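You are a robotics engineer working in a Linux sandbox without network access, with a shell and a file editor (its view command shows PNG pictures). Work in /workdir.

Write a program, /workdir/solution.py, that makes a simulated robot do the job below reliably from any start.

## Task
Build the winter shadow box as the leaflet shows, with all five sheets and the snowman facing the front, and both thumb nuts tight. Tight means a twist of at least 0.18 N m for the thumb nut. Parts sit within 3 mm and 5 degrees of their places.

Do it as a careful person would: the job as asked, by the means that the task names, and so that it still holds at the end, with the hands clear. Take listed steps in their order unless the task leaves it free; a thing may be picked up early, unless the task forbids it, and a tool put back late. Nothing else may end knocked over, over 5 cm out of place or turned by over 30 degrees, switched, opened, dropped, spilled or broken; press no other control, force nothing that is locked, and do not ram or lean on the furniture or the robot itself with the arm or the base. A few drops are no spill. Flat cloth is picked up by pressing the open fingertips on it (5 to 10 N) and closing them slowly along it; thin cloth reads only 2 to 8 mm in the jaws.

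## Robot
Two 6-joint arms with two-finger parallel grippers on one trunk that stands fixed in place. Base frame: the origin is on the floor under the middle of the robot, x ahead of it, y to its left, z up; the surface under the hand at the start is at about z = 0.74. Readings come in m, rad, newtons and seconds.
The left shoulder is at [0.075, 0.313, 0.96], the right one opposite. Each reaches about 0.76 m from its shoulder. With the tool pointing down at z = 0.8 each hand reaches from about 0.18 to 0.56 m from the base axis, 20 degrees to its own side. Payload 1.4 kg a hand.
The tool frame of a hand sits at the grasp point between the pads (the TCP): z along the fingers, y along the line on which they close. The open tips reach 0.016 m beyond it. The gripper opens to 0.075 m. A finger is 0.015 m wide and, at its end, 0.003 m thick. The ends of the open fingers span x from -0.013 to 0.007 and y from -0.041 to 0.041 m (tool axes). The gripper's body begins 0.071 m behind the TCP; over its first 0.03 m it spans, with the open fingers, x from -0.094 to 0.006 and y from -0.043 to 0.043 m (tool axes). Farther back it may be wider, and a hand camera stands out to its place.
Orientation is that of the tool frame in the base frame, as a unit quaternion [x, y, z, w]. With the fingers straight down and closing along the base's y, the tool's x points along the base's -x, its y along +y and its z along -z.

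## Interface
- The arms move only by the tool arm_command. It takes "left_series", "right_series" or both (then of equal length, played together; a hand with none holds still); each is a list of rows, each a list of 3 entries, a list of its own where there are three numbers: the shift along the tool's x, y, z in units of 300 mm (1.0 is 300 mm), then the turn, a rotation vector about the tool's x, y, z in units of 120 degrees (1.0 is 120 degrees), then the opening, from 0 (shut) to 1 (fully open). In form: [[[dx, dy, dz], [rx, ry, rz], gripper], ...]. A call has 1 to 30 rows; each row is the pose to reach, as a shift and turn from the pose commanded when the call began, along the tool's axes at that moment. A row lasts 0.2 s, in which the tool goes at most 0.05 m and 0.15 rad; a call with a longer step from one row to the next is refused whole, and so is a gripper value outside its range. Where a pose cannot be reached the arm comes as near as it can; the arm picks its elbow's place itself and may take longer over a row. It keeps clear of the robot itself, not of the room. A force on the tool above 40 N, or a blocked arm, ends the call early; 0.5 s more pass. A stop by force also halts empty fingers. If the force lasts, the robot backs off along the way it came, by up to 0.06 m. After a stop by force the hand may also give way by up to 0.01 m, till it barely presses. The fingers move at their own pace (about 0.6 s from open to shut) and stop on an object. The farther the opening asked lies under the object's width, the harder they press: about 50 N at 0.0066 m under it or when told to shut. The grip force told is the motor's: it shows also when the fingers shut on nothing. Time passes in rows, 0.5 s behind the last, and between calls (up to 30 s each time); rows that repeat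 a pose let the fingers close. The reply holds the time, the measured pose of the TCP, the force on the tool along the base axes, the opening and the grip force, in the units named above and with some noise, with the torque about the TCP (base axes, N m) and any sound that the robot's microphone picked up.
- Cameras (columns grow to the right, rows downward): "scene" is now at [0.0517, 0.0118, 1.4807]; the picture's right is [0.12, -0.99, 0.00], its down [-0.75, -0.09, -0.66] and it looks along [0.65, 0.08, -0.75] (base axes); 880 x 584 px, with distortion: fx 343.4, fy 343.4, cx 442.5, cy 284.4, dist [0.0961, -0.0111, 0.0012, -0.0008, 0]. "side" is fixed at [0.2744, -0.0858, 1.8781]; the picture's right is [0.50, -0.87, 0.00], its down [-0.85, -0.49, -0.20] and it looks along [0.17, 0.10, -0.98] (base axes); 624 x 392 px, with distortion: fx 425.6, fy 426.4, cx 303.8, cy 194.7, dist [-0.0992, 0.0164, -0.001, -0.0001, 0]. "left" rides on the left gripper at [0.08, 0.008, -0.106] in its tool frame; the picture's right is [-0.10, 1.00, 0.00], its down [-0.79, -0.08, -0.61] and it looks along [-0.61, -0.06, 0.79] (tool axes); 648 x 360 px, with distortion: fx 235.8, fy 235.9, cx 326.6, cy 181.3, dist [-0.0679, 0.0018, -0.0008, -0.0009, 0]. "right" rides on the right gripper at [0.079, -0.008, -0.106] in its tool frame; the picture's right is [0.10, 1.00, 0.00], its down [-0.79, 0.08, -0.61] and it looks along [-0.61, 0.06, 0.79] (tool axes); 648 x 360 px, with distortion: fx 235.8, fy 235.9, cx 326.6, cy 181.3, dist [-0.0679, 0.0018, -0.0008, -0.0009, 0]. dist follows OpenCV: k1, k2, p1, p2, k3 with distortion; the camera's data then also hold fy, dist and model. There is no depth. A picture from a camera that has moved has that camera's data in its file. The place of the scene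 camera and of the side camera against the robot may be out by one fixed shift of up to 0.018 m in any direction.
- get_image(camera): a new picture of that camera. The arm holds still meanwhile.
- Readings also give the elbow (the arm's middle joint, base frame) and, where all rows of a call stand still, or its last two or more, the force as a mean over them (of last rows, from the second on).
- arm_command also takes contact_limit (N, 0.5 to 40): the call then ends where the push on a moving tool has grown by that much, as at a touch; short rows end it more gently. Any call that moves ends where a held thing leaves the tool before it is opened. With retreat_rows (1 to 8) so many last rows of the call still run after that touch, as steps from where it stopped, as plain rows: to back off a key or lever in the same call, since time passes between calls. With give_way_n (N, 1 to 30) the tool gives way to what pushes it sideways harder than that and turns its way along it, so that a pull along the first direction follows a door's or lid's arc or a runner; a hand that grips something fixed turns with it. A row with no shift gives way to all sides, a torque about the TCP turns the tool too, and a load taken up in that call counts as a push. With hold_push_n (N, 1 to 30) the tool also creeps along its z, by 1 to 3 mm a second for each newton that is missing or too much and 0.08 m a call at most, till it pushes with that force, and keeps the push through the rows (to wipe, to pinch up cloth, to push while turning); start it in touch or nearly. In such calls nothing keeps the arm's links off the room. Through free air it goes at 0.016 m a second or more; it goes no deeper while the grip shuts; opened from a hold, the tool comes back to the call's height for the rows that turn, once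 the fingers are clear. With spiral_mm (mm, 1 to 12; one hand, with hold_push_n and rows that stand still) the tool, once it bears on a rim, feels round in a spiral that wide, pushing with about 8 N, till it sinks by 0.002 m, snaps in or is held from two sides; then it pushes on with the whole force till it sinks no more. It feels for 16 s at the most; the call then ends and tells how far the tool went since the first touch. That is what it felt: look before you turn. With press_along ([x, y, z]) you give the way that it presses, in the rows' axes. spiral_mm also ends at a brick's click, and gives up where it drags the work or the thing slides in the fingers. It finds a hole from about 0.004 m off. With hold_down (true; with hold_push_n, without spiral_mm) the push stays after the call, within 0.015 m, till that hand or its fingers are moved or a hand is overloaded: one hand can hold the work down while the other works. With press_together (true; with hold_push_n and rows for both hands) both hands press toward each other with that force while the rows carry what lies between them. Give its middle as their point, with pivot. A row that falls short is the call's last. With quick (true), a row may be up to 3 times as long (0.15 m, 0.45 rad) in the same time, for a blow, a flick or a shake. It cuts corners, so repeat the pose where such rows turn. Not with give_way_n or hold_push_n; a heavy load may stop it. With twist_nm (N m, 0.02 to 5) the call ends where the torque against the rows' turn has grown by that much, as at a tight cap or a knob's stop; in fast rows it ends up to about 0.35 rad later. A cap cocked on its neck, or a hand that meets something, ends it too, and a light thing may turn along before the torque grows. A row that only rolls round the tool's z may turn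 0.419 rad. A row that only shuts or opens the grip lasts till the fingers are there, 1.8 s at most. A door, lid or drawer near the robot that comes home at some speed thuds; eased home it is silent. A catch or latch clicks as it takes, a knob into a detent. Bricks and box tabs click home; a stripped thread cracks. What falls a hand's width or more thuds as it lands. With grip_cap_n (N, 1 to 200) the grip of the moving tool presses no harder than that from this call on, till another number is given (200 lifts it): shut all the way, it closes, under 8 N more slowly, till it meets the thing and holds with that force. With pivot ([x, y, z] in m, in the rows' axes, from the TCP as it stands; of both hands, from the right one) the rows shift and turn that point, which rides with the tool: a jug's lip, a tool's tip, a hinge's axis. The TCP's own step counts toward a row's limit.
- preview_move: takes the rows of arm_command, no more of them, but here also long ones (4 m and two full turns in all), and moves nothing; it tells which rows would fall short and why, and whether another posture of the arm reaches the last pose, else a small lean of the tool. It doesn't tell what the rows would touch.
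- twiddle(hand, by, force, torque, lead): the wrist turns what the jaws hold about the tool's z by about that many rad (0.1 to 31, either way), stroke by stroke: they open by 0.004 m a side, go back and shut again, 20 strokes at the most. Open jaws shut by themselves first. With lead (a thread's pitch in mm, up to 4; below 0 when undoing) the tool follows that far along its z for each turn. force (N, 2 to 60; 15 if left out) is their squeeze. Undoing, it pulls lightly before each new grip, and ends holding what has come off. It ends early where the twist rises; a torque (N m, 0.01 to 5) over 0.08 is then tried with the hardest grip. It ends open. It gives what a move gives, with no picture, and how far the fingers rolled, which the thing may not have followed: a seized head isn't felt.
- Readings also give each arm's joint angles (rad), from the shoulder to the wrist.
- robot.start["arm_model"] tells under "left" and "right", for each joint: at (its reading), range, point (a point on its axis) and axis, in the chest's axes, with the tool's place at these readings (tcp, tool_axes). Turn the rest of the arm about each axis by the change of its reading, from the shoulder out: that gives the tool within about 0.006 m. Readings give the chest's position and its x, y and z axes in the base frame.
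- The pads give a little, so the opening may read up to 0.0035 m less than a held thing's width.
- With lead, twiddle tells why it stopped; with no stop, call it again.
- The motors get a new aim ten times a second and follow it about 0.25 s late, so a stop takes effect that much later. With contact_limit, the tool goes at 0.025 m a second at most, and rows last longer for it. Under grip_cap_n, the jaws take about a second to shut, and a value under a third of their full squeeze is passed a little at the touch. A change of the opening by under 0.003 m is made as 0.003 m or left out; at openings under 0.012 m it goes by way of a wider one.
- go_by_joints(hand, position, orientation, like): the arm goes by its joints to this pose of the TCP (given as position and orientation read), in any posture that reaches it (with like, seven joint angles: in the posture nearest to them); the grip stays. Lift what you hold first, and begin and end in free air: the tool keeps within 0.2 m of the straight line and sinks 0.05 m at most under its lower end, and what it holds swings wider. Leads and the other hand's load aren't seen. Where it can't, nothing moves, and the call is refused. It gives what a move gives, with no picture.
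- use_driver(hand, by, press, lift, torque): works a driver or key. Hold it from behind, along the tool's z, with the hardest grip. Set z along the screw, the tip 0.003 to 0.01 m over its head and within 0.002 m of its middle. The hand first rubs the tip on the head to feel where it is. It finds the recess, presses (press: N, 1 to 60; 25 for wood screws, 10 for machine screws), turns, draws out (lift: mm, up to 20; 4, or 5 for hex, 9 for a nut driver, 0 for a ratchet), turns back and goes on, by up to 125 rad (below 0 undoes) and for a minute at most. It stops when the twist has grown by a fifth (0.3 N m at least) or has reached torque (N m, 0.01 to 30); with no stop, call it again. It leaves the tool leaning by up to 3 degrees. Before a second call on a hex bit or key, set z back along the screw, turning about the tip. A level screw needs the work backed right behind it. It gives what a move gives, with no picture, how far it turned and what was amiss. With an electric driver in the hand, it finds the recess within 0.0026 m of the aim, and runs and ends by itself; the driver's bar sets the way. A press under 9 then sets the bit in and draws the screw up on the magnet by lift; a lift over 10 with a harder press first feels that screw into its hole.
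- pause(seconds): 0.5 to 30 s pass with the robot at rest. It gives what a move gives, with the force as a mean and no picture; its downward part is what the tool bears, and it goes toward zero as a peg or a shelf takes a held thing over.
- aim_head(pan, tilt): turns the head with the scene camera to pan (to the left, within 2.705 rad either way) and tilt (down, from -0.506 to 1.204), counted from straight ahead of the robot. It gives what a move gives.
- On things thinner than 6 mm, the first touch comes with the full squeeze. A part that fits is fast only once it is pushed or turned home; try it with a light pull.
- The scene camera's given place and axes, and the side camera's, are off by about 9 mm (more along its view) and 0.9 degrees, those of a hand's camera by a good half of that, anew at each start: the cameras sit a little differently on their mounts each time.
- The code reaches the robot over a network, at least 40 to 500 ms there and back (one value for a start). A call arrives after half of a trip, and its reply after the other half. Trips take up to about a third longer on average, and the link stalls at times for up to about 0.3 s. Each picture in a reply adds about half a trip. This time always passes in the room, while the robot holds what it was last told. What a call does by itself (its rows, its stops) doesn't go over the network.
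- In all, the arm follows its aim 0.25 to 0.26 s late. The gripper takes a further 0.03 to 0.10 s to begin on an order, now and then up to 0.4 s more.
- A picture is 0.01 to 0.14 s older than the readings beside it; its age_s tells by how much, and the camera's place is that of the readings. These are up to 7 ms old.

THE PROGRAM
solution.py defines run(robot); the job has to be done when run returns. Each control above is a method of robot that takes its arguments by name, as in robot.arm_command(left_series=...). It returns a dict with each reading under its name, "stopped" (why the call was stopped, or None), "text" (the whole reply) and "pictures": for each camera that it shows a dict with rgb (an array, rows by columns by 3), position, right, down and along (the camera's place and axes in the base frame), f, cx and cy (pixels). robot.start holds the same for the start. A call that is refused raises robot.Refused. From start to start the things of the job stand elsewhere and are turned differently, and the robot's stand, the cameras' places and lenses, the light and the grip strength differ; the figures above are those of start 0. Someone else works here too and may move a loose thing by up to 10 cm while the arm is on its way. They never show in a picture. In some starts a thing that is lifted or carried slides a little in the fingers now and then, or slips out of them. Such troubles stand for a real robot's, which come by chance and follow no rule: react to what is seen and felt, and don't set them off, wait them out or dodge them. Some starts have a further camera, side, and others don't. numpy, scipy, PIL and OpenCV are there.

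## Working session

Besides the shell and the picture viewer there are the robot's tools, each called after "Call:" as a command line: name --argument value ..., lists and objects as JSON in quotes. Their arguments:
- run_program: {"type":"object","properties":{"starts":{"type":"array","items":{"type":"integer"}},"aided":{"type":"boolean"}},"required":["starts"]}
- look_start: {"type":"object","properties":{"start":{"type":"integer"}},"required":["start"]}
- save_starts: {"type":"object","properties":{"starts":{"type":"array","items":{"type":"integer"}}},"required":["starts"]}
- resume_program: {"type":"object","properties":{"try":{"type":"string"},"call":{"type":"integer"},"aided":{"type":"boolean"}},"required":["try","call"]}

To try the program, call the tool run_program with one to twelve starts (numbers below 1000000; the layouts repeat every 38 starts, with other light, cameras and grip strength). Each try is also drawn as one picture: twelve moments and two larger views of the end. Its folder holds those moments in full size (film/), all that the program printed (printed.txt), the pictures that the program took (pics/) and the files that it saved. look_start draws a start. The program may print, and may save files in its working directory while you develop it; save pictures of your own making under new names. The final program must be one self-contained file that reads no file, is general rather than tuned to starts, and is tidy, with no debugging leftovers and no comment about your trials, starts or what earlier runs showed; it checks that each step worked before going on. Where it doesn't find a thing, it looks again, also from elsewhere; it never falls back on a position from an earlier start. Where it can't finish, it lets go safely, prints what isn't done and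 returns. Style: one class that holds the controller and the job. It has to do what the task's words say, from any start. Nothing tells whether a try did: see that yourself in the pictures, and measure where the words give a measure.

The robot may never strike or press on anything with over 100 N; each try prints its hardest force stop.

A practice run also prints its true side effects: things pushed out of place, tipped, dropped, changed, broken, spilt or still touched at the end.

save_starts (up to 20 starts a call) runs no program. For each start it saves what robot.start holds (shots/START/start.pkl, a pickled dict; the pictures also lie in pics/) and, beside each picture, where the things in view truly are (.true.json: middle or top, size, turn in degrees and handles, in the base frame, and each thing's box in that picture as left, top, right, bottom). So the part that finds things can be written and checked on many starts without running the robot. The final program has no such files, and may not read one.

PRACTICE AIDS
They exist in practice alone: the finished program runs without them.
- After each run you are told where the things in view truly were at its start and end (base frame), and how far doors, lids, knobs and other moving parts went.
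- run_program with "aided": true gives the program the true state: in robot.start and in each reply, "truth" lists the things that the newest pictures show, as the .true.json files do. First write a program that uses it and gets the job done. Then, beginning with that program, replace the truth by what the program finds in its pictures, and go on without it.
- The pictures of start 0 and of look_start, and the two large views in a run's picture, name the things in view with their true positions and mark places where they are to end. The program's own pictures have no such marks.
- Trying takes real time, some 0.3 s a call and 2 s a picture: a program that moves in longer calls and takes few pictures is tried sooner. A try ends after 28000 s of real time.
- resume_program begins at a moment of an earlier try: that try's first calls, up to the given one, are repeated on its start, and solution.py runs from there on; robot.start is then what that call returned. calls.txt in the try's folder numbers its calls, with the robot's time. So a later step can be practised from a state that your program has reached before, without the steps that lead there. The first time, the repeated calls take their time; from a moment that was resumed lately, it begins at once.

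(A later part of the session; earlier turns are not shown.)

View /workdir/v/all0.png

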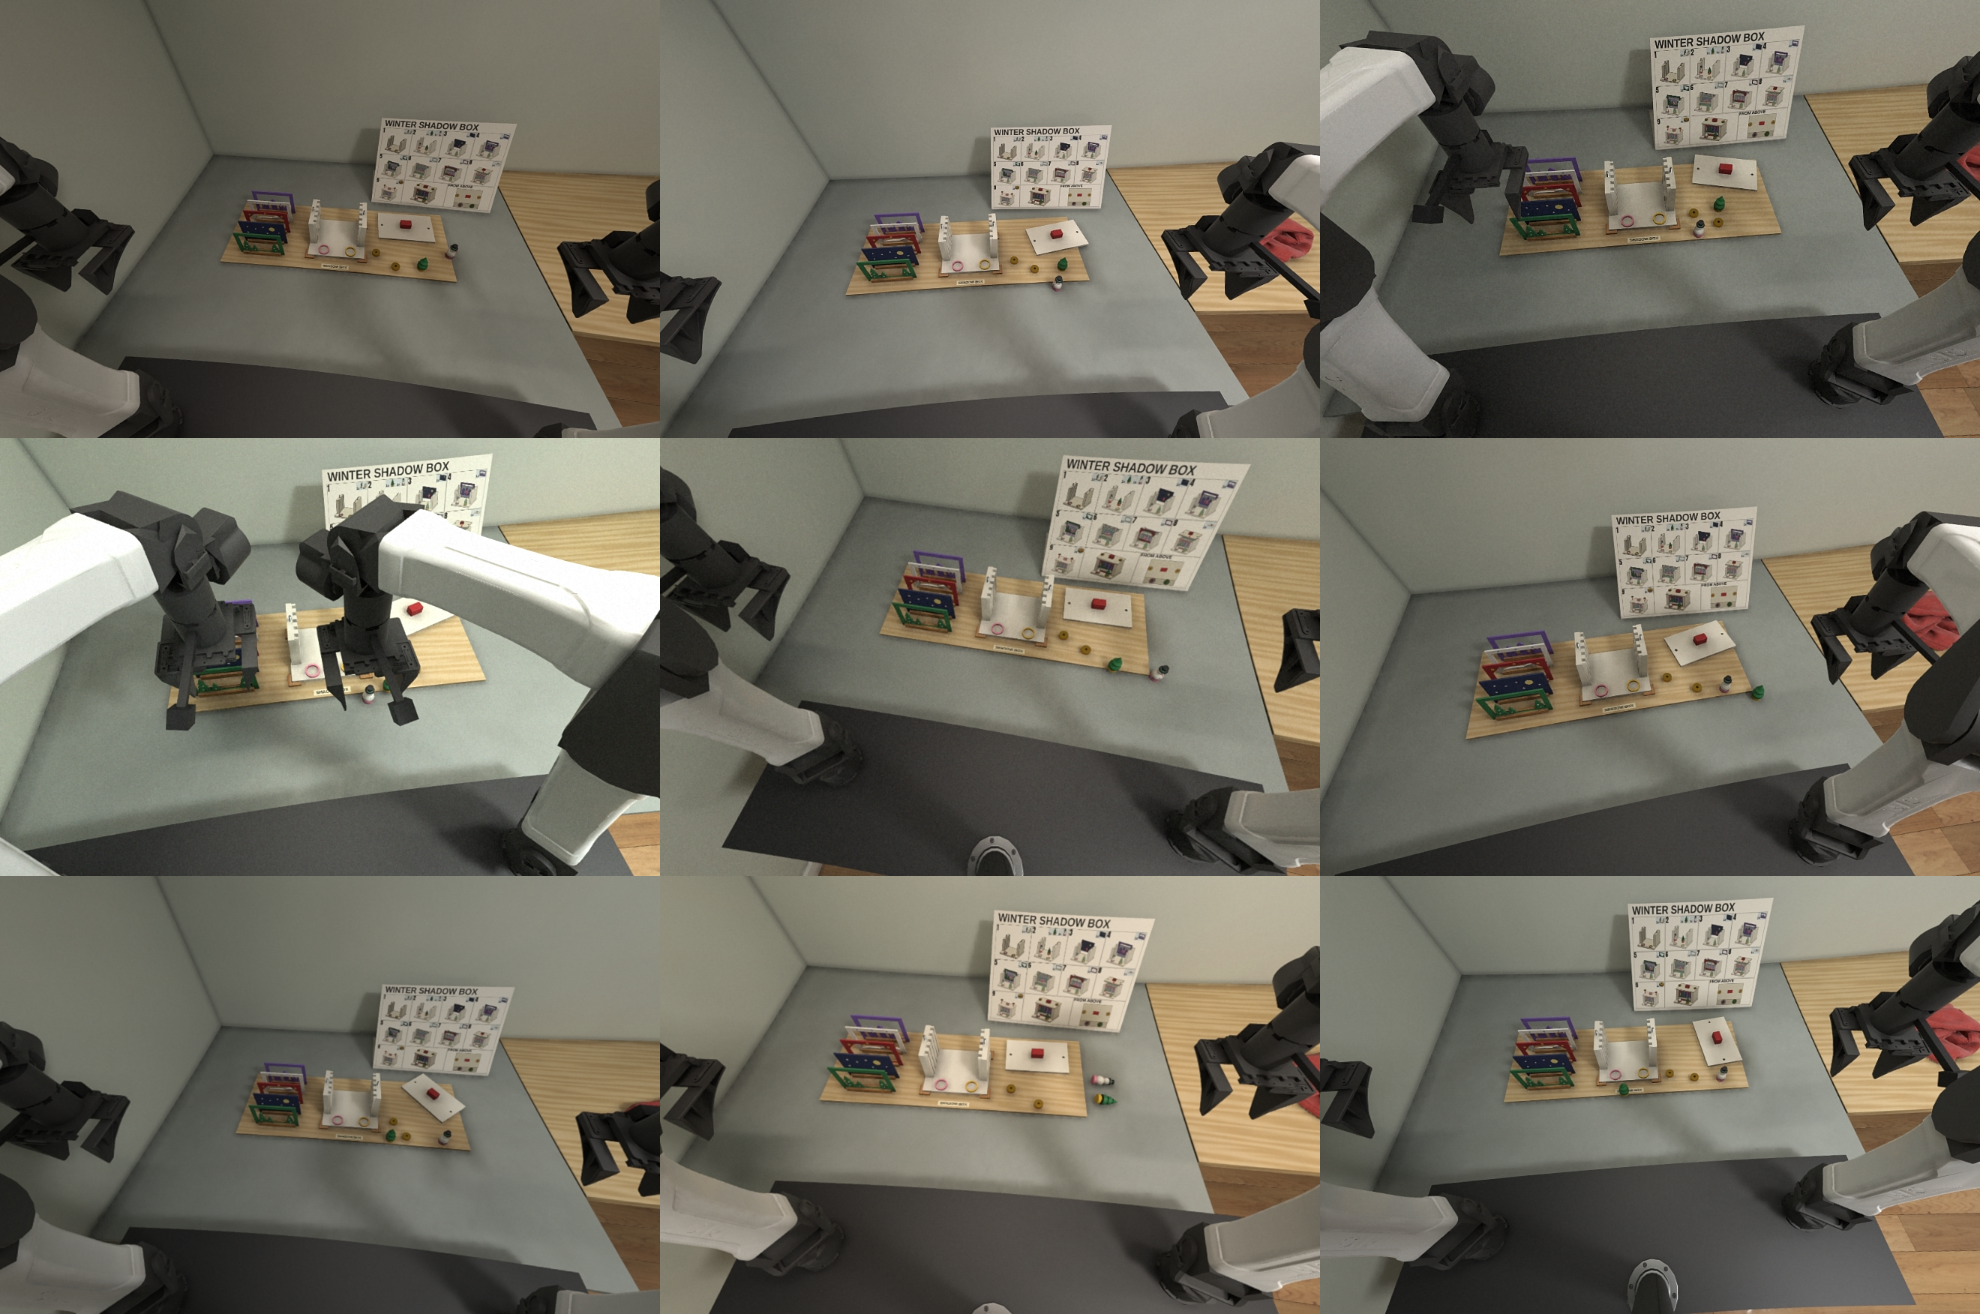

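```bash
cd /workdir; cat shots/2/pics/000_scene.true.json | python3 -m json.tool --compact | tr '{' '\n' | tail -4; python3 - <<'E'
import pickle, cv2
for i,(x0,y0,x1,y1) in {3:(300,100,880,450)}.items():
    s=pickle.load(open(f'shots/{i}/start.pkl','rb'))
    im=s['pictures']['scene']['rgb'][...,::-1]
    cv2.imwrite('v/a.png',cv2.resize(im,None,fx=2,fy=2,interpolation=cv2.INTER_CUBIC))
E
```

```text
"name":"thumb nut","centre":[0.472,-0.152,0.755],"size":[0.026,0.026,0.013],"yaw":90.0,"tilt":0,"foot_top_z":[0.749,0.762],"box":[492,278,505,291]},
"name":"thumb nut","centre":[0.437,-0.212,0.755],"size":[0.026,0.026,0.013],"yaw":90.0,"tilt":0,"foot_top_z":[0.749,0.762],"box":[524,290,538,303]},
"name":"shadow box frame","centre":[0.513,-0.012,0.815],"size":[0.18,0.148,0.132],"yaw":-90.0,"tilt":0,"foot_top_z":[0.749,0.88],"box":[379,209,476,308]},
"name":"shadow box board","centre":[0.527,-0.012,0.751],"size":[0.72,0.26,0.023],"yaw":-90.0,"tilt":0,"foot_top_z":[0.74,0.763],"box":[239,212,616,342]}]}
```

View /workdir/v/a.png

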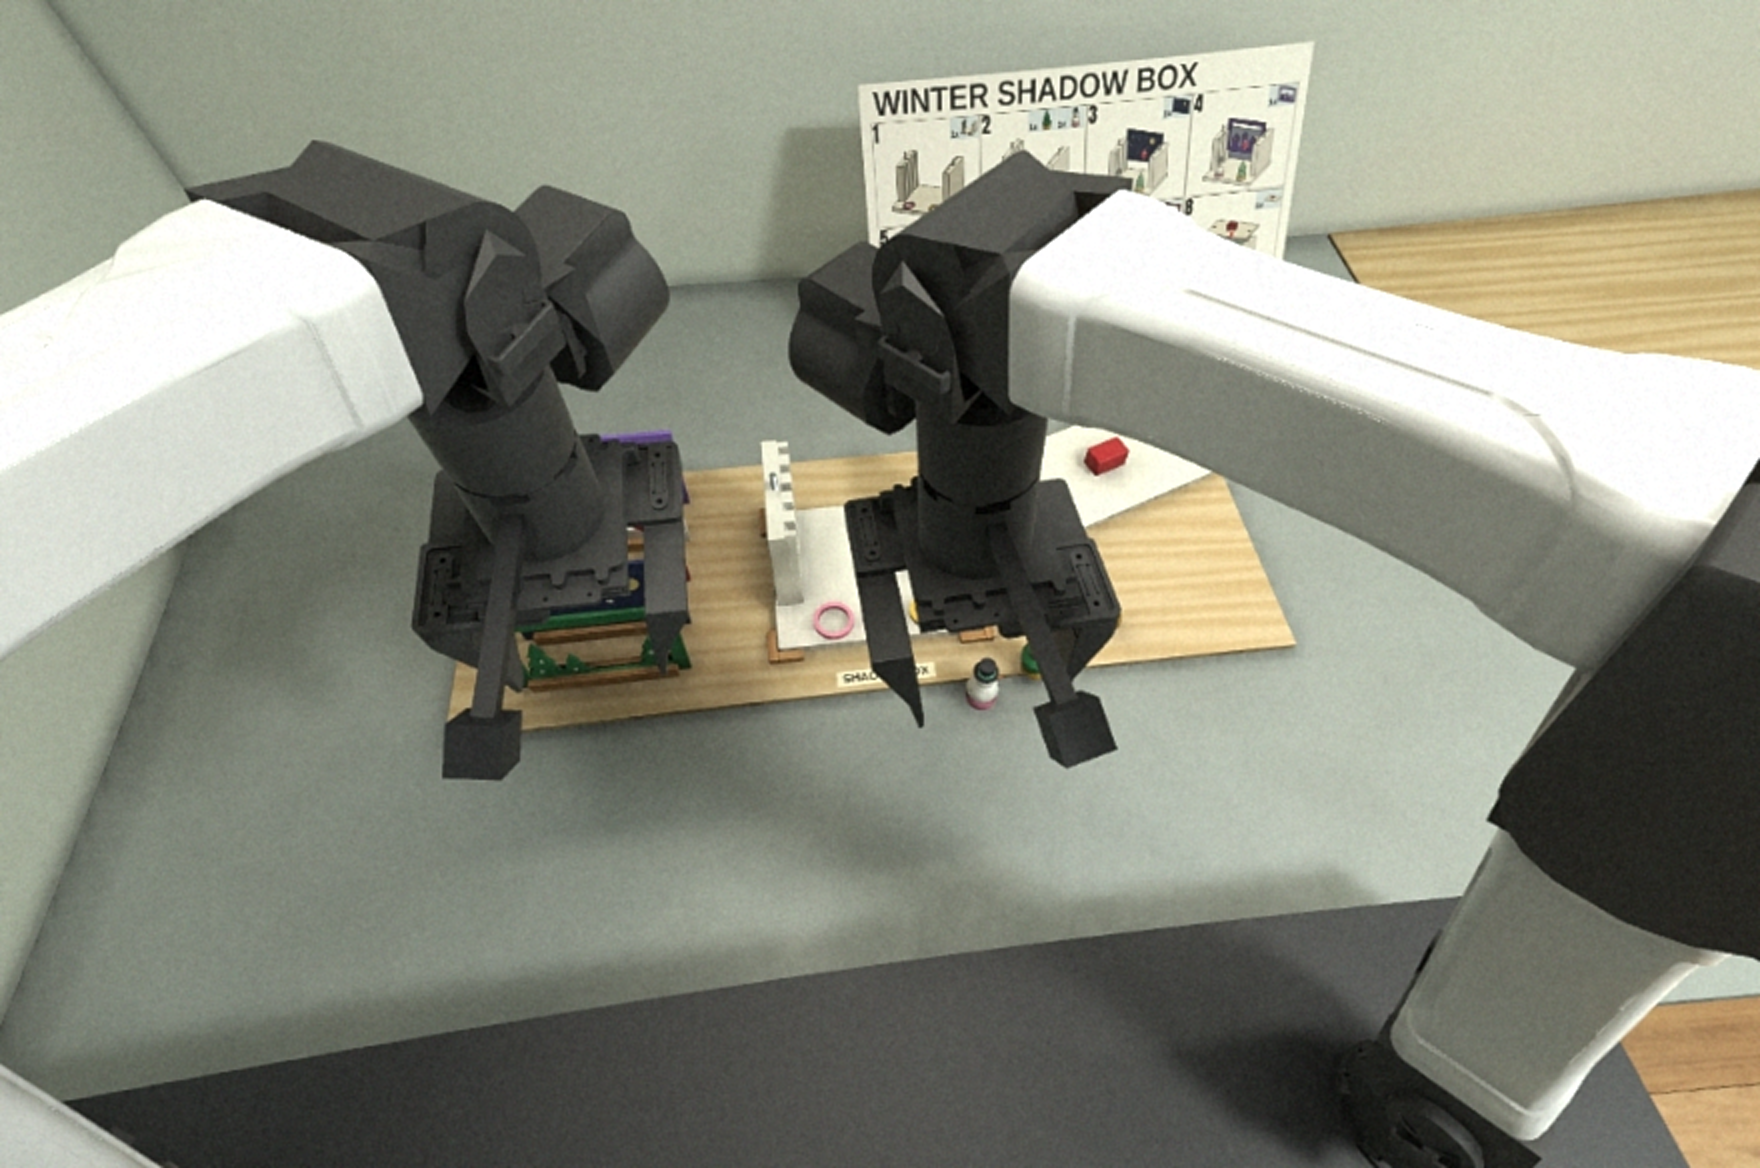

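```bash
cd /workdir; cat > common.py <<'E'
import pickle, json, numpy as np, cv2
def K(p): return np.array([[p['f'],0,p['cx']],[0,p.get('fy',p['f']),p['cy']],[0,0,1.]])
def Rc(p): return np.array([p['right'],p['down'],p['along']],float)
def proj(p,X):
    X=np.asarray(X,float); c=(X-np.asarray(p['position']))@Rc(p).T
    x=c[...,0]/c[...,2]; y=c[...,1]/c[...,2]; r2=x*x+y*y
    k1,k2,p1,p2,k3=p['dist']; d=1+r2*(k1+r2*(k2+r2*k3))
    xd=x*d+2*p1*x*y+p2*(r2+2*x*x); yd=y*d+p1*(r2+2*y*y)+2*p2*x*y
    return np.stack([p['f']*xd+p['cx'],p['fy']*yd+p['cy']],-1)
def ortho(p,x0,x1,y0,y1,z,res):
    xs=np.arange(x1,x0,-res); ys=np.arange(y1,y0,-res)
    X=np.stack(np.broadcast_arrays(xs[:,None],ys[None,:],z),-1)
    uv=proj(p,X).astype(np.float32)
    return cv2.remap(p['rgb'],uv[...,0],uv[...,1],cv2.INTER_CUBIC)
def start(i): return pickle.load(open(f'/workdir/shots/{i}/start.pkl','rb'))
def truth(i,c='scene'): return json.load(open(f'/workdir/shots/{i}/pics/000_{c}.true.json'))['things']
def grid(ims,n):
    h=max(i.shape[0] for i in ims); w=max(i.shape[1] for i in ims)
    ims=[cv2.copyMakeBorder(i,0,h-i.shape[0],0,w-i.shape[1],cv2.BORDER_CONSTANT) for i in ims]
    while len(ims)%n: ims.append(np.zeros_like(ims[0]))
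    return np.vstack([np.hstack(ims[j:j+n]) for j in range(0,len(ims),n)])
def save(name,rgb): cv2.imwrite('/workdir/v/'+name+'.png',np.ascontiguousarray(rgb[...,::-1]))
E
python3 - <<'E'
from common import *
ims=[]
for i in range(38):
    s=start(i); t=truth(i)
    n=[x for x in t if x['name'].startswith('night')][0]['centre']
    bx,by=n[0]+0.031,n[1]-0.235
    im=ortho(s['pictures']['scene'],bx-0.26,bx+0.2,by-0.47,by+0.15,0.75,0.0016).copy()
    cv2.putText(im,str(i),(5,20),0,0.7,(255,255,0),2)
    ims.append(im)
save('a',grid(ims[:20],5)); save('b',grid(ims[20:],5))
for i in range(38):
    t=truth(i)
    print(i,[(x['name'].split()[1],x['tilt'],x['size'],x['foot_top_z']) for x in t if 'figure' in x['name']])
E
```

```text
0 [('snowman', 0, [0.026, 0.026, 0.059], [0.749, 0.808]), ('fir', 0, [0.029, 0.029, 0.06], [0.749, 0.809])]
1 [('snowman', 0, [0.026, 0.026, 0.059], [0.74, 0.799]), ('fir', 0, [0.029, 0.029, 0.06], [0.749, 0.809])]
2 [('snowman', 0, [0.026, 0.026, 0.059], [0.749, 0.808]), ('fir', 0, [0.029, 0.029, 0.06], [0.749, 0.809])]
3 [('snowman', 0, [0.026, 0.026, 0.059], [0.74, 0.799]), ('fir', 0, [0.029, 0.029, 0.06], [0.749, 0.809])]
4 [('snowman', 0, [0.026, 0.026, 0.059], [0.74, 0.799]), ('fir', 0, [0.029, 0.029, 0.06], [0.749, 0.809])]
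5 [('snowman', 0, [0.026, 0.026, 0.059], [0.749, 0.808]), ('fir', 0, [0.029, 0.029, 0.06], [0.74, 0.8])]
6 [('snowman', 0, [0.026, 0.026, 0.059], [0.749, 0.808]), ('fir', 0, [0.029, 0.029, 0.06], [0.749, 0.809])]
7 [('snowman', 95, [0.026, 0.026, 0.059], [0.732, 0.772]), ('fir', 101, [0.029, 0.029, 0.06], [0.73, 0.775])]
8 [('snowman', 0, [0.026, 0.026, 0.059], [0.749, 0.808]), ('fir', 0, [0.029, 0.029, 0.06], [0.749, 0.809])]
9 [('snowman', 0, [0.026, 0.026, 0.059], [0.749, 0.808]), ('fir', 101, [0.029, 0.029, 0.06], [0.73, 0.776])]
10 [('snowman', 0, [0.026, 0.026, 0.059], [0.749, 0.808]), ('fir', 101, [0.029, 0.029, 0.06], [0.728, 0.777])]
11 [('snowman', 0, [0.026, 0.026, 0.059], [0.749, 0.808]), ('fir', 0, [0.029, 0.029, 0.06], [0.749, 0.809])]
12 [('snowman', 0, [0.026, 0.026, 0.059], [0.74, 0.799]), ('fir', 101, [0.029, 0.029, 0.06], [0.73, 0.775])]
13 [('snowman', 0, [0.026, 0.026, 0.059], [0.749, 0.808]), ('fir', 0, [0.029, 0.029, 0.06], [0.749, 0.809])]
14 [('snowman', 0, [0.026, 0.026, 0.059], [0.749, 0.808]), ('fir', 0, [0.029, 0.029, 0.06], [0.749, 0.809])]
15 [('snowman', 95, [0.026, 0.026, 0.059], [0.735, 0.769]), ('fir', 0, [0.029, 0.029, 0.06], [0.749, 0.809])]
16 [('snowman', 95, [0.026, 0.026, 0.059], [0.735, 0.769]), ('fir', 0, [0.029, 0.029, 0.06], [0.749, 0.809])]
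17 [('snowman', 95, [0.026, 0.026, 0.059], [0.735, 0.769]), ('fir', 0, [0.029, 0.029, 0.06], [0.749, 0.809])]
18 [('snowman', 95, [0.026, 0.026, 0.059], [0.731, 0.773]), ('fir', 0, [0.029, 0.029, 0.06], [0.749, 0.809])]
19 [('snowman', 0, [0.026, 0.026, 0.059], [0.749, 0.808]), ('fir', 0, [0.029, 0.029, 0.06], [0.749, 0.809])]
20 [('snowman', 95, [0.026, 0.026, 0.059], [0.731, 0.773]), ('fir', 0, [0.029, 0.029, 0.06], [0.74, 0.8])]
21 [('snowman', 0, [0.026, 0.026, 0.059], [0.74, 0.799]), ('fir', 0, [0.029, 0.029, 0.06], [0.749, 0.809])]
22 [('snowman', 0, [0.026, 0.026, 0.059], [0.749, 0.808]), ('fir', 101, [0.029, 0.029, 0.06], [0.73, 0.775])]
23 [('snowman', 0, [0.026, 0.026, 0.059], [0.749, 0.808]), ('fir', 101, [0.029, 0.029, 0.06], [0.727, 0.779])]
24 [('snowman', 0, [0.026, 0.026, 0.059], [0.74, 0.799]), ('fir', 101, [0.029, 0.029, 0.06], [0.728, 0.777])]
25 [('snowman', 95, [0.026, 0.026, 0.059], [0.735, 0.769]), ('fir', 101, [0.029, 0.029, 0.06], [0.731, 0.775])]
26 [('snowman', 0, [0.026, 0.026, 0.059], [0.749, 0.808]), ('fir', 0, [0.029, 0.029, 0.06], [0.74, 0.8])]
27 [('snowman', 0, [0.026, 0.026, 0.059], [0.749, 0.808]), ('fir', 0, [0.029, 0.029, 0.06], [0.74, 0.8])]
28 [('snowman', 0, [0.026, 0.026, 0.059], [0.749, 0.808]), ('fir', 0, [0.029, 0.029, 0.06], [0.749, 0.809])]
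29 [('snowman', 95, [0.026, 0.026, 0.059], [0.735, 0.769]), ('fir', 0, [0.029, 0.029, 0.06], [0.749, 0.809])]
30 [('snowman', 95, [0.026, 0.026, 0.059], [0.731, 0.773]), ('fir', 0, [0.029, 0.029, 0.06], [0.749, 0.809])]
31 [('snowman', 0, [0.026, 0.026, 0.059], [0.74, 0.799]), ('fir', 101, [0.029, 0.029, 0.06], [0.73, 0.775])]
32 [('snowman', 0, [0.026, 0.026, 0.059], [0.749, 0.808]), ('fir', 101, [0.029, 0.029, 0.06], [0.73, 0.775])]
33 [('snowman', 0, [0.026, 0.026, 0.059], [0.74, 0.799]), ('fir', 0, [0.029, 0.029, 0.06], [0.749, 0.809])]
34 [('snowman', 95, [0.026, 0.026, 0.059], [0.732, 0.772]), ('fir', 101, [0.029, 0.029, 0.06], [0.728, 0.777])]
35 [('snowman', 0, [0.026, 0.026, 0.059], [0.749, 0.808]), ('fir', 0, [0.029, 0.029, 0.06], [0.749, 0.809])]
36 [('snowman', 0, [0.026, 0.026, 0.059], [0.749, 0.808]), ('fir', 0, [0.029, 0.029, 0.06], [0.749, 0.809])]
37 [('snowman', 95, [0.026, 0.026, 0.059], [0.732, 0.772]), ('fir', 0, [0.029, 0.029, 0.06], [0.749, 0.809])]
```

View /workdir/v/a.png

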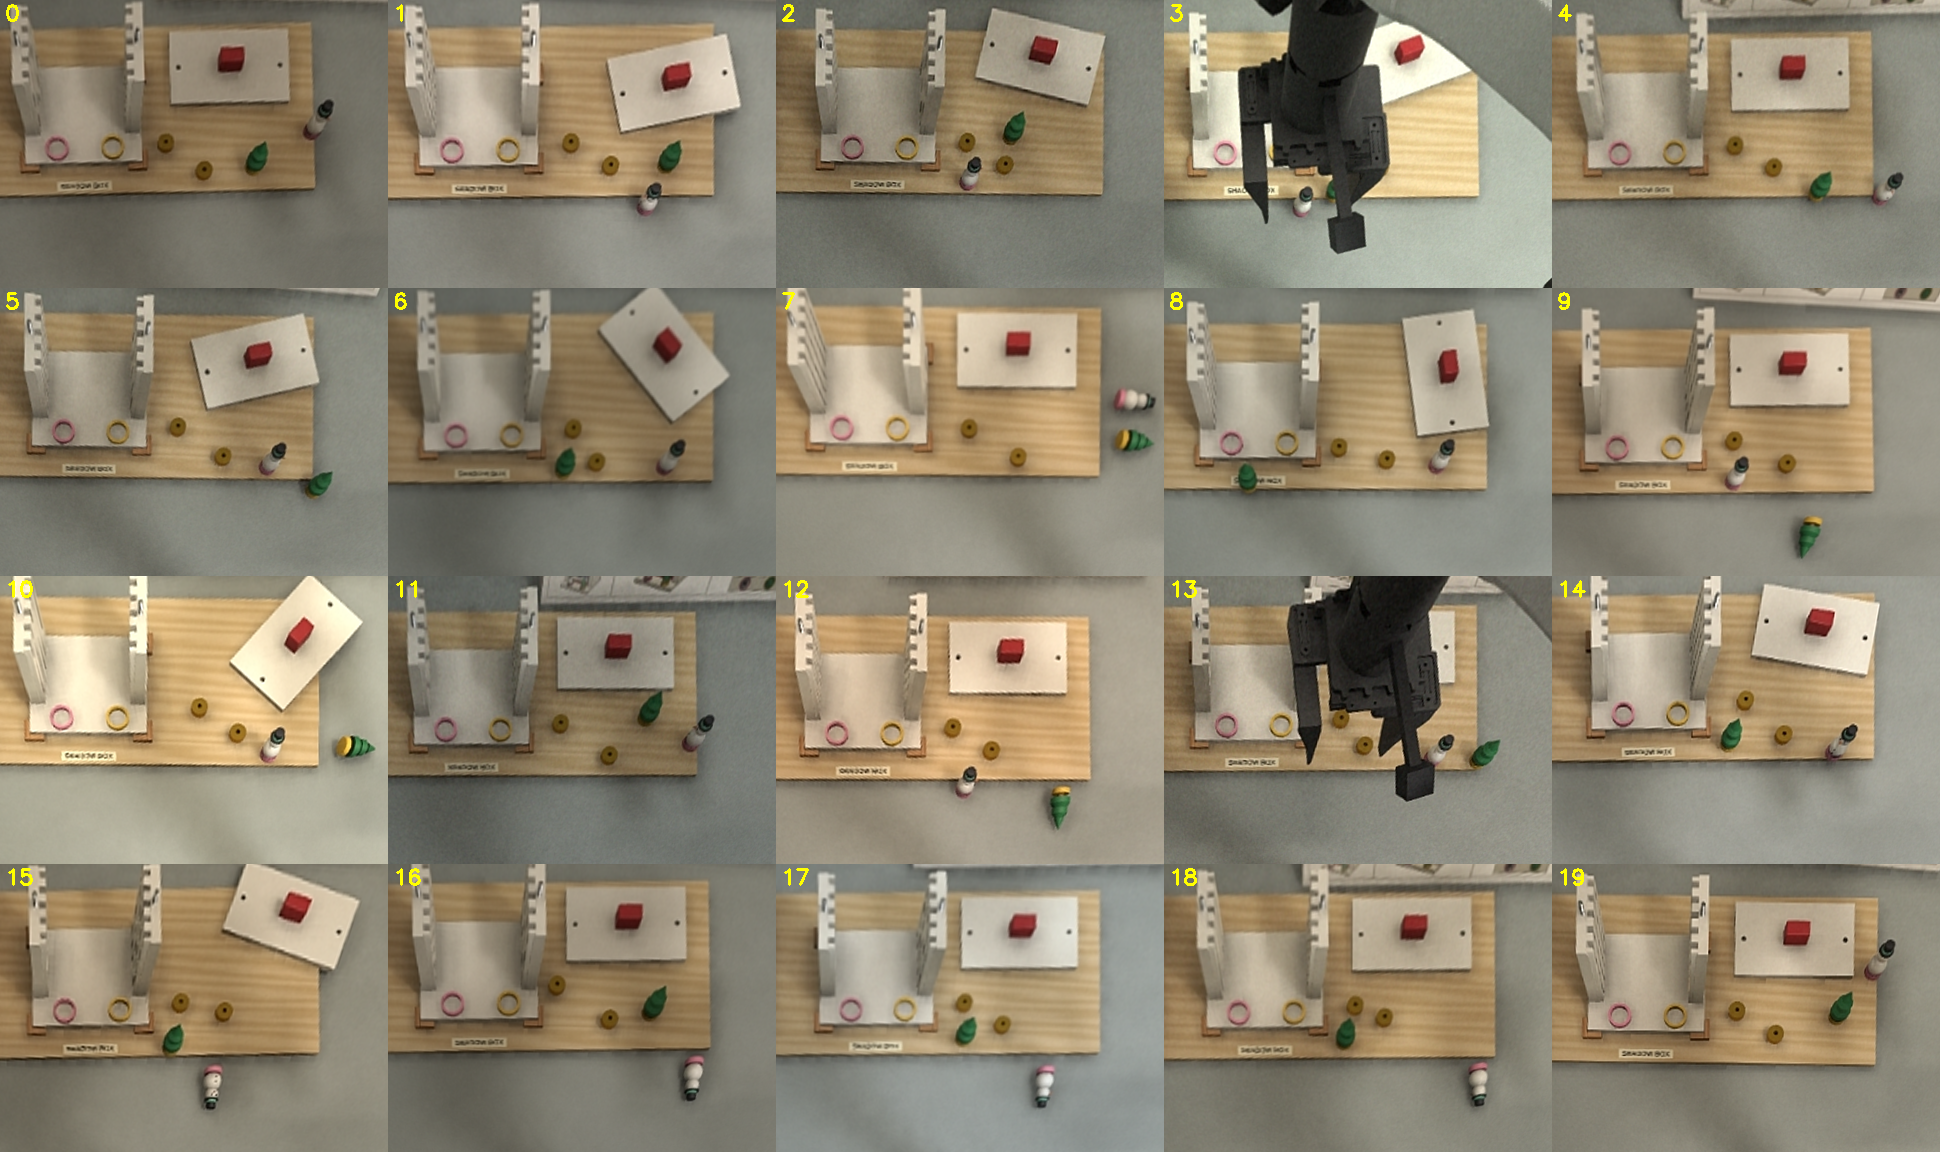

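View /workdir/v/b.png

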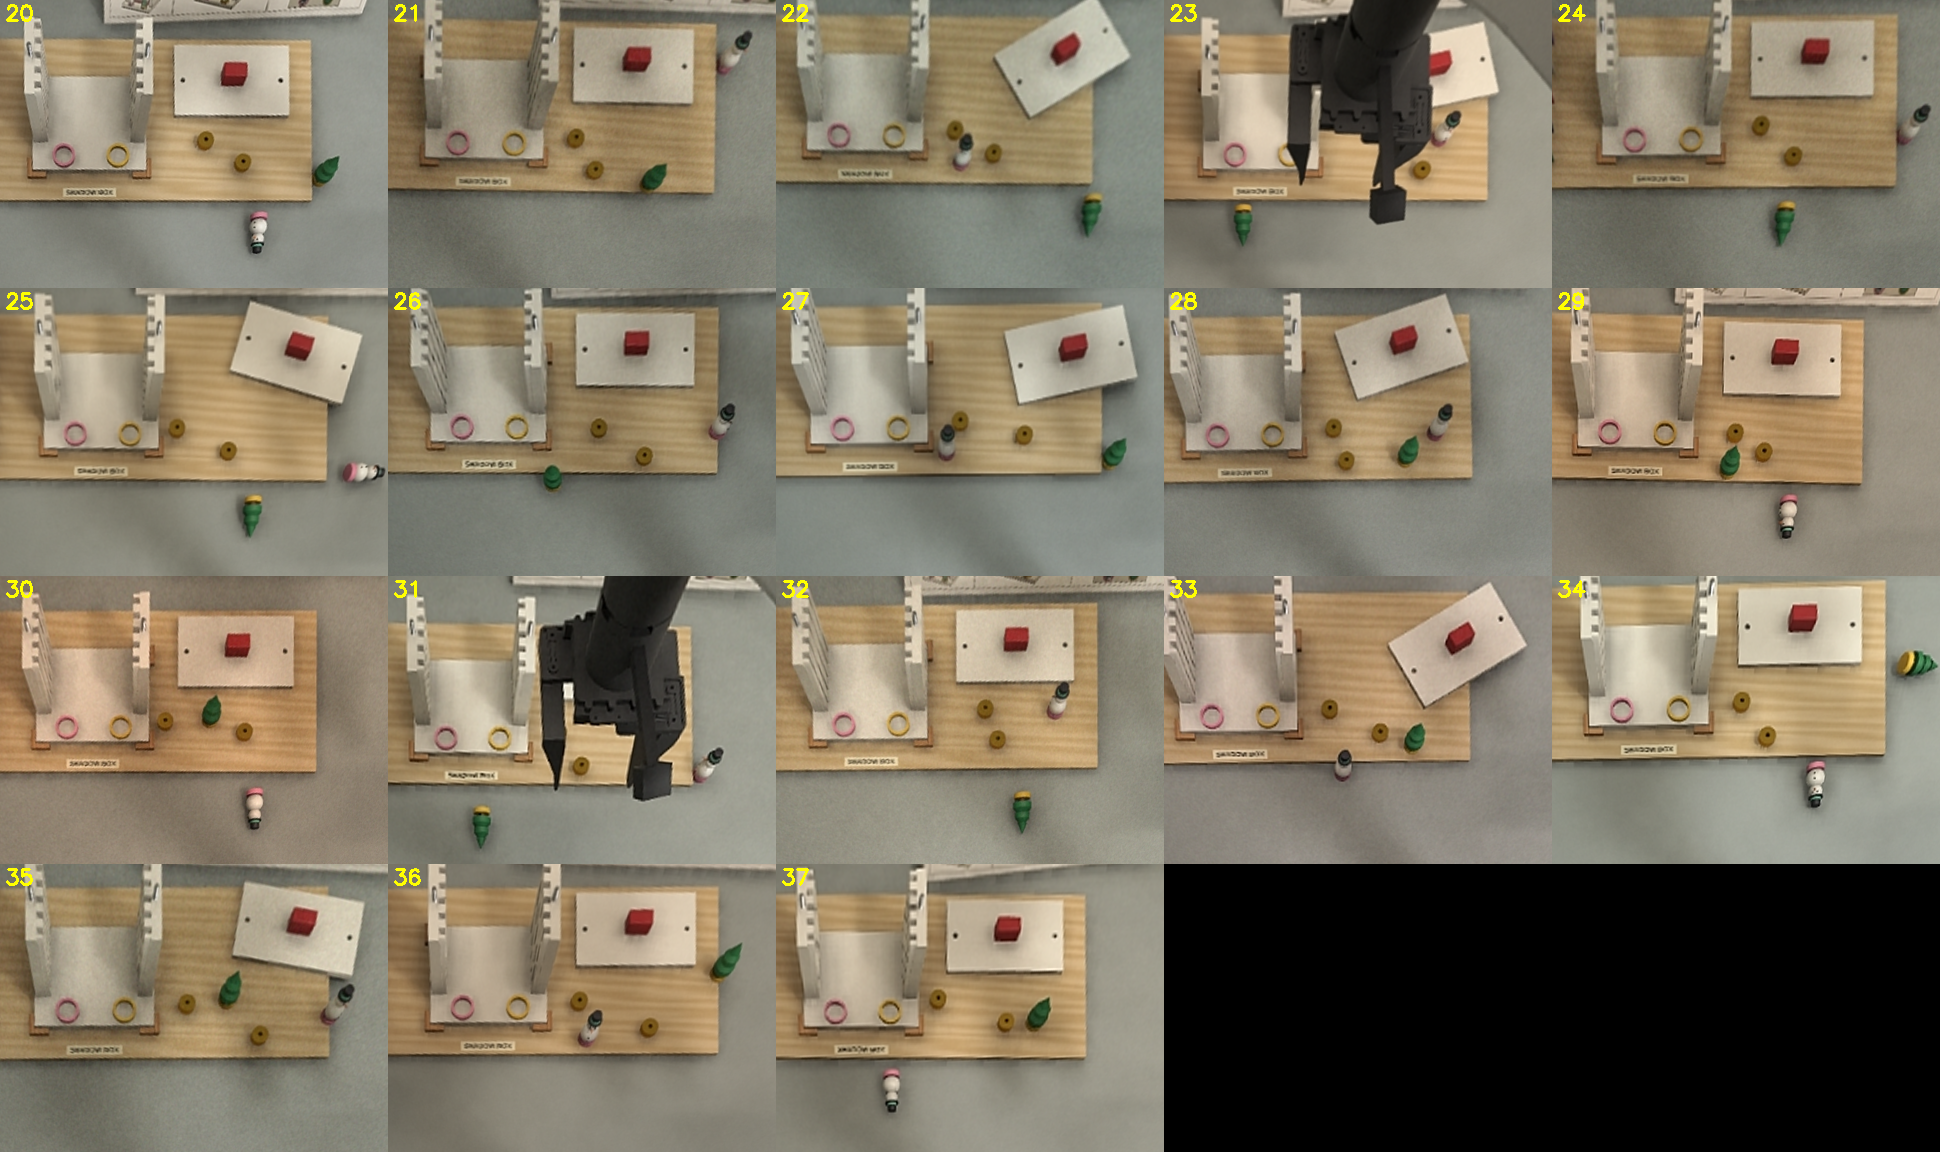

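```bash
cd /workdir; cat > kin.py <<'E'
import numpy as np
from scipy.spatial.transform import Rotation as Rot
def rv(v): return Rot.from_rotvec(v).as_matrix()
class Arm:
    def __init__(s,m,chest):
        k=[0,1,3,4,5,6]
        s.at=np.array(m['at'])[k]; s.rng=np.array(m['range'])[k]; s.pt=np.array(m['point'])[k]+chest; s.ax=np.array(m['axis'])[k]
        s.ax/=np.linalg.norm(s.ax,axis=1)[:,None]
        s.tcp=np.array(m['tcp'])+chest; s.R=Rot.from_matrix(np.array(m['tool_axes']).T).as_matrix()
    def fk(s,q):
        R=np.eye(3); t=np.zeros(3); A=[];P=[]
        for i in range(6):
            A.append(R@s.ax[i]); P.append(R@s.pt[i]+t)
            Ri=rv(s.ax[i]*(q[i]-s.at[i])); t=R@(s.pt[i]-Ri@s.pt[i])+t; R=R@Ri
        p=R@s.tcp+t; A=np.array(A);P=np.array(P)
        return p,R@s.R,np.vstack([np.cross(A,p-P).T,A.T]),P
    def ik(s,p,R,q=None):
        q=s.at.copy() if q is None else np.array(q)
        for it in range(80):
            p0,R0,J,_=s.fk(q); e=np.r_[p-p0,Rot.from_matrix(R@R0.T).as_rotvec()]
            W=np.array([1,1,1,.3,.3,.3])
            if np.linalg.norm(e*W)<1e-5: break
            Jw=J*W[:,None]
            d=np.linalg.solve(Jw.T@Jw+1e-5*np.eye(6),Jw.T@(e*W)); d*=min(1,0.3/np.abs(d).max())
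            q=np.clip(q+d,s.rng[:,0],s.rng[:,1])
        return q,np.linalg.norm(e*W)
def down(yaw=0,pitch=0,roll=0):
    """yaw about base z; pitch>0 leans fingers away from camera side"""
    return rv([0,0,np.radians(yaw)])@np.diag([-1.,1,-1])@rv([0,-np.radians(pitch),0])@rv([np.radians(roll),0,0])
E
python3 - <<'E'
from common import *; from kin import *
s=start(0)
np.set_printoptions(precision=2,suppress=True)
L=Arm(s['arm_model']['left'],np.array([0,0,.96])); Rr=Arm(s['arm_model']['right'],np.array([0,0,.96]))
print(down(0,30))
for A,n in((L,'L'),(Rr,'R')):
  for p in ([0.667,0.273,0.85],[0.667,0.173,0.97],[0.617,0.373,0.97],[0.62,-0.062,0.97],[0.62,-0.062,0.86],[0.62,0.138,0.97],[0.58,0.138,0.97],[0.5,0.138,0.78],[0.5,-0.062,0.78],[0.65,-0.37,0.77]):
    out=[]
    for yaw in (0,90,-90):
        q,e=A.ik(np.array(p),down(yaw)); out.append(f"{yaw}: {q} {e*1000:.0f}")
    print(n,p,' '.join(out))
# leaflet corners
p=s['pictures']['scene']; 
for uv in [(497,277),(654,283)]:
    n=cv2.undistortPoints(np.array([[uv]],float),K(p),p['dist'])[0,0]; d=Rc(p).T@np.r_[n,1]; print(p['position']+d*(0.745-p['position'][2])/d[2])
for uv,uv2 in [((509,158),(443,30)),((689,165),(602,127))]:
    A=np.zeros((3,3));b=np.zeros(3)
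    for p,u in ((s['pictures']['scene'],uv),(s['pictures']['side'],uv2)):
        n=cv2.undistortPoints(np.array([[u]],float),K(p),p['dist'])[0,0]; d=Rc(p).T@np.r_[n,1]; d/=np.linalg.norm(d); M=np.eye(3)-np.outer(d,d); A+=M;b+=M@p['position']
    print(np.linalg.solve(A,b))
E
```

```text
[[-0.87  0.    0.5 ]
 [ 0.    1.    0.  ]
 [-0.5   0.   -0.87]]
L [0.667, 0.273, 0.85] 0: [0.04 1.37 0.21 1.52 1.57 0.04] 125 90: [-0.03  1.43  0.07  1.54  1.57  1.54] 70 -90: [ 0.12  1.3   0.33  1.39  1.57 -1.45] 73
L [0.667, 0.173, 0.97] 0: [0.19 1.22 0.16 1.54 1.58 0.19] 146 90: [0.14 1.25 0.03 1.54 1.58 1.7 ] 107 -90: [ 0.27  1.12  0.33  1.4   1.56 -1.28] 120
L [0.617, 0.373, 0.97] 0: [-0.12  1.25  0.03  1.54  1.57 -0.12] 108 90: [-0.21  1.07  0.33  1.41  1.57  1.36] 106 -90: [-0.05  1.21  0.05  1.54  1.57 -1.62] 96
L [0.62, -0.062, 0.97] 0: [0.54 1.04 0.54 1.33 1.56 0.56] 176 90: [0.51 1.05 0.5  1.38 1.58 2.06] 125 -90: [ 0.62  1.29  0.04  1.54  1.56 -0.9 ] 165
L [0.62, -0.062, 0.86] 0: [0.54 1.42 0.12 1.54 1.57 0.54] 170 90: [0.52 1.39 0.15 1.54 1.57 2.06] 114 -90: [ 0.63  1.38  0.2   1.52  1.57 -0.93] 166
L [0.62, 0.138, 0.97] 0: [0.26 1.11 0.33 1.4  1.57 0.26] 120 90: [0.21 1.14 0.23 1.54 1.57 1.79] 82 -90: [ 0.35  1.08  0.37  1.4   1.57 -1.22] 103
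L [0.58, 0.138, 0.97] 0: [0.28 1.09 0.33 1.41 1.57 0.28] 108 90: [0.22 1.   0.43 1.41 1.57 1.79] 99 -90: [ 0.38  1.02  0.44  1.4   1.57 -1.19] 91
L [0.5, 0.138, 0.78] 0: [0.32 1.16 0.83 1.15 1.57 0.32] 0 90: [0.26 0.9  1.34 0.9  1.57 1.83] 0 -90: [ 0.44  1.02  1.1   1.02  1.57 -1.13] 0
L [0.5, -0.062, 0.78] 0: [0.64 1.57 0.03 1.53 1.57 0.64] 70 90: [0.63 1.41 0.33 1.39 1.57 2.06] 44 -90: [ 0.75  1.56  0.05  1.53  1.57 -0.83] 65
L [0.65, -0.37, 0.77] 0: [0.79 1.4  0.43 1.26 1.57 0.8 ] 376 90: [0.8  1.45 0.33 1.3  1.59 2.06] 338 -90: [ 0.86  1.36  0.5   1.2   1.57 -0.51] 384
R [0.667, 0.273, 0.85] 0: [0.7  1.3  0.44 1.33 1.58 0.71] 325 90: [ 0.78  1.27  0.5   1.28  1.56 -0.63] 327 -90: [0.7  1.35 0.33 1.38 1.59 2.06] 280
R [0.667, 0.173, 0.97] 0: [0.61 1.19 0.33 1.39 1.59 0.61] 267 90: [ 0.68  1.19  0.33  1.39  1.56 -0.73] 268 -90: [0.6  1.32 0.03 1.54 1.62 2.06] 212
R [0.617, 0.373, 0.97] 0: [0.81 1.16 0.44 1.38 1.59 0.82] 369 90: [ 0.88  1.13  0.51  1.35  1.56 -0.46] 386 -90: [0.82 1.21 0.33 1.39 1.64 2.06] 326
R [0.62, -0.062, 0.97] 0: [0.37 1.26 0.06 1.54 1.58 0.37] 131 90: [ 0.46  1.2   0.18  1.54  1.57 -1.09] 116 -90: [0.33 1.24 0.03 1.54 1.58 1.9 ] 100
R [0.62, -0.062, 0.86] 0: [0.37 1.3  0.33 1.39 1.57 0.38] 109 90: [ 0.47  1.29  0.34  1.39  1.57 -1.1 ] 88 -90: [0.33 1.28 0.33 1.4  1.57 1.91] 60
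R [0.62, 0.138, 0.97] 0: [0.62 1.17 0.33 1.39 1.58 0.62] 212 90: [ 0.69  1.17  0.34  1.39  1.56 -0.78] 210 -90: [0.61 1.24 0.14 1.54 1.6  2.06] 167
R [0.58, 0.138, 0.97] 0: [0.65 1.16 0.33 1.39 1.58 0.65] 183 90: [ 0.74  1.13  0.39  1.39  1.56 -0.76] 183 -90: [0.65 1.13 0.33 1.4  1.6  2.06] 143
R [0.5, 0.138, 0.78] 0: [0.73 1.48 0.22 1.41 1.57 0.74] 116 90: [ 0.83  1.43  0.33  1.36  1.57 -0.74] 119 -90: [0.73 1.36 0.46 1.32 1.57 2.06] 97
R [0.5, -0.062, 0.78] 0: [0.46 1.52 0.11 1.51 1.57 0.46] 8 90: [ 0.57  1.26  0.64  1.25  1.57 -1.  ] 0 -90: [0.42 1.   1.14 1.   1.57 1.99] 0
R [0.65, -0.37, 0.77] 0: [-0.11  1.55  0.11  1.47  1.57 -0.11] 103 90: [-0.04  1.53  0.15  1.46  1.57 -1.62] 58 -90: [-0.19  1.43  0.35  1.35  1.57  1.38] 67
[ 0.74 -0.06  0.74]
[ 0.77 -0.49  0.74]
[ 0.93 -0.07  1.  ]
[ 0.89 -0.49  1.02]
```

```bash
cd /workdir; cat >> kin.py <<'E'

def ik2(side,p,R):
    """analytic: returns q (6) and the reach used (dist shoulder->J4)"""
    sg=1 if side=='left' else -1
    W=p-0.1663*R[:,2]-0.0445*R[:,0]
    d=W[:2]-np.array([0.06,0.3*sg]); phi=np.arctan2(d[1],d[0]); r=np.array([np.cos(phi),np.sin(phi),0]); n=np.array([-r[1],r[0],0])
    z=R[:,2]; zn=z@n; u=z-zn*n; u/=np.linalg.norm(u)
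    J=W-0.074*u; a=(J[:2]-np.array([0.06,0.3*sg]))@r[:2]-0.02; b=J[2]-0.96
    D=np.hypot(a,b); L1,L2=0.264,0.2523
    c=np.clip((D*D-L1*L1-L2*L2)/(2*L1*L2),-1,1); e=np.arccos(c)
    q2=np.arctan2(a,b)-np.arctan2(L2*np.sin(e),L1+L2*np.cos(e))
    q3=e+0.24
    ua=np.arctan2(u@r,u[2])%(2*np.pi)
    q4=ua-q2-q3
    q5=np.pi/2+np.arcsin(zn)*sg
    ax5=np.cross(u,n)   # radial when pointing down
    y0=np.cross(z,-ax5)
    q6=np.arctan2(R[:,0]@y0,R[:,0]@-ax5)
    return np.array([-phi*sg,q2,q3,q4,q5,q6*sg]),D
E
python3 - <<'E'
from common import *; from kin import *
s=start(0)
np.set_printoptions(precision=3,suppress=True)
for side in('left','right'):
    A=Arm(s['arm_model'][side],np.array([0,0,.96]))
    for k in range(3):
        q=A.at+np.random.randn(6)*.3*(k>0); p,R,_,_=A.fk(q); print(q,ik2(side,p,R))
E
```

```text
[-0.7    0.078  1.683  1.38   1.575 -0.693] (array([-0.698,  0.08 ,  1.681,  1.38 ,  1.575,  0.692]), np.float64(0.38803887879634613))
[-0.334 -0.065  1.458  0.752  1.468 -0.406] (array([-0.333, -0.064,  1.455,  0.754,  1.469,  0.406]), np.float64(0.4239681723916659))
[-0.224  0.076  1.668  0.955  1.774 -0.633] (array([-0.223,  0.077,  1.665,  0.956,  1.774,  0.632]), np.float64(0.3907266027578042))
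[-0.455  0.103  1.653  1.391  1.582 -0.446] (array([-0.454,  0.105,  1.651,  1.391,  1.582,  0.445]), np.float64(0.39306621574985845))
[ 0.099  0.123  1.732  1.327  1.672 -0.735] (array([0.1  , 0.124, 1.731, 1.328, 1.672, 0.734]), np.float64(0.3794936863261494))
[-1.196  0.393  1.506  0.863  1.605 -0.541] (array([-1.196,  0.394,  1.503,  0.865,  1.605,  0.54 ]), np.float64(0.4167504968739322))
```

```bash
cd /workdir; sed -i 's/q5,q6\*sg\])/q5,-q6*sg])/' kin.py; cat > reach.py <<'E'
from common import *; from kin import *
from scipy.optimize import minimize
np.set_printoptions(precision=2,suppress=True,linewidth=200)
lo=np.array([-2.58,-1.53,0.035,-1.536,0.035,-2.059]); hi=np.array([3.0,2.059,3.05,1.536,3.106,2.059])
def face(sgn,lean,beta,psi):
    # sgn +1: camera on -y side ; lean about base x (fingers toward +y), beta: fingers forward, psi yaw
    return rv([0,0,np.radians(psi)])@rv([0,-np.radians(beta),0])@rv([np.radians(lean),0,0])@down(90*sgn)
def best(side,p,Dmax=0.512,leans=range(-85,86,5)):
    res={}
    for sgn in (1,-1):
        b=None
        for lean in leans:
            for t in np.arange(0,40,1.):
                ok=None
                for a in ([0] if t==0 else np.radians([-60,-30,0,30,60])):
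                    R=face(sgn,lean,t*np.cos(a),t*np.sin(a)); q,D=ik2(side,p,R)
                    if D<Dmax and (q>lo+.03).all() and (q<hi-.03).all(): ok=(t,lean,round(np.degrees(a)),round(D,3)); break
                if ok:
                    if b is None or (ok[0],ok[3])<(b[0],b[3]): b=ok
                    break
                if b is not None and t>b[0]: break
        res[sgn]=None if b is None else tuple(float(x) for x in b)
    return res
if __name__=='__main__':
  for fx,ys in ((0.513,(-0.062,-0.012,0.038,0.088,0.138)),(0.563,(-0.062,-0.012,0.038))):
    for y in ys:
        for z in (0.95,0.85):
            p=np.array([fx+0.058,y,z])
            print(p,'L',best('left',p),'R',best('right',p))
E
time python3 reach.py
```

```text
[ 0.57 -0.06  0.95] L {1: (9.0, -55.0, -30.0, 0.51), -1: (0.0, -85.0, 0.0, 0.462)} R {1: (0.0, 85.0, 0.0, 0.442), -1: (0.0, 70.0, 0.0, 0.476)}
[ 0.57 -0.06  0.85] L {1: (6.0, -45.0, -30.0, 0.507), -1: (0.0, -85.0, 0.0, 0.458)} R {1: (0.0, 85.0, 0.0, 0.433), -1: (0.0, 70.0, 0.0, 0.471)}
[ 0.57 -0.01  0.95] L {1: (0.0, -50.0, 0.0, 0.508), -1: (0.0, -85.0, 0.0, 0.448)} R {1: (0.0, 85.0, 0.0, 0.443), -1: (0.0, 60.0, 0.0, 0.489)}
[ 0.57 -0.01  0.85] L {1: (0.0, -50.0, 0.0, 0.491), -1: (0.0, -85.0, 0.0, 0.443)} R {1: (0.0, 85.0, 0.0, 0.438), -1: (0.0, 60.0, 0.0, 0.478)}
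[0.57 0.04 0.95] L {1: (0.0, -65.0, 0.0, 0.481), -1: (0.0, -85.0, 0.0, 0.441)} R {1: (0.0, 85.0, 0.0, 0.454), -1: (4.0, 50.0, 30.0, 0.512)}
[0.57 0.04 0.85] L {1: (0.0, -65.0, 0.0, 0.473), -1: (0.0, -85.0, 0.0, 0.434)} R {1: (0.0, 85.0, 0.0, 0.45), -1: (1.0, 40.0, 30.0, 0.509)}
[0.57 0.09 0.95] L {1: (0.0, -80.0, 0.0, 0.464), -1: (0.0, -85.0, 0.0, 0.449)} R {1: (0.0, 85.0, 0.0, 0.471), -1: (31.0, 45.0, 0.0, 0.465)}
[0.57 0.09 0.85] L {1: (0.0, -80.0, 0.0, 0.466), -1: (0.0, -85.0, 0.0, 0.438)} R {1: (0.0, 85.0, 0.0, 0.468), -1: (11.0, 50.0, 30.0, 0.509)}
[0.57 0.14 0.95] L {1: (0.0, -80.0, 0.0, 0.501), -1: (0.0, -80.0, 0.0, 0.505)} R {1: (0.0, 85.0, 0.0, 0.492), -1: None}
[0.57 0.14 0.85] L {1: (0.0, -55.0, 0.0, 0.491), -1: (0.0, -75.0, 0.0, 0.487)} R {1: (0.0, 85.0, 0.0, 0.49), -1: (37.0, 25.0, 30.0, 0.511)}
[ 0.62 -0.06  0.95] L {1: (24.0, -55.0, 0.0, 0.511), -1: (0.0, -85.0, 0.0, 0.509)} R {1: (0.0, 85.0, 0.0, 0.492), -1: (3.0, 70.0, -60.0, 0.51)}
[ 0.62 -0.06  0.85] L {1: (19.0, -50.0, 0.0, 0.51), -1: (0.0, -85.0, 0.0, 0.505)} R {1: (0.0, 85.0, 0.0, 0.484), -1: (2.0, 70.0, -60.0, 0.511)}
[ 0.62 -0.01  0.95] L {1: (17.0, -60.0, 0.0, 0.51), -1: (0.0, -85.0, 0.0, 0.496)} R {1: (0.0, 85.0, 0.0, 0.492), -1: (13.0, 65.0, 0.0, 0.511)}
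[ 0.62 -0.01  0.85] L {1: (11.0, -60.0, 0.0, 0.512), -1: (0.0, -85.0, 0.0, 0.491)} R {1: (0.0, 85.0, 0.0, 0.487), -1: (6.0, 55.0, -30.0, 0.51)}
[0.62 0.04 0.95] L {1: (5.0, -65.0, 30.0, 0.512), -1: (0.0, -85.0, 0.0, 0.49)} R {1: (0.0, 85.0, 0.0, 0.502), -1: (21.0, 60.0, 0.0, 0.509)}
[0.62 0.04 0.85] L {1: (4.0, -60.0, 60.0, 0.508), -1: (0.0, -85.0, 0.0, 0.484)} R {1: (0.0, 85.0, 0.0, 0.498), -1: (15.0, 55.0, 0.0, 0.511)}
real	0m19.424s
user	0m19.542s
sys	0m0.056s
```

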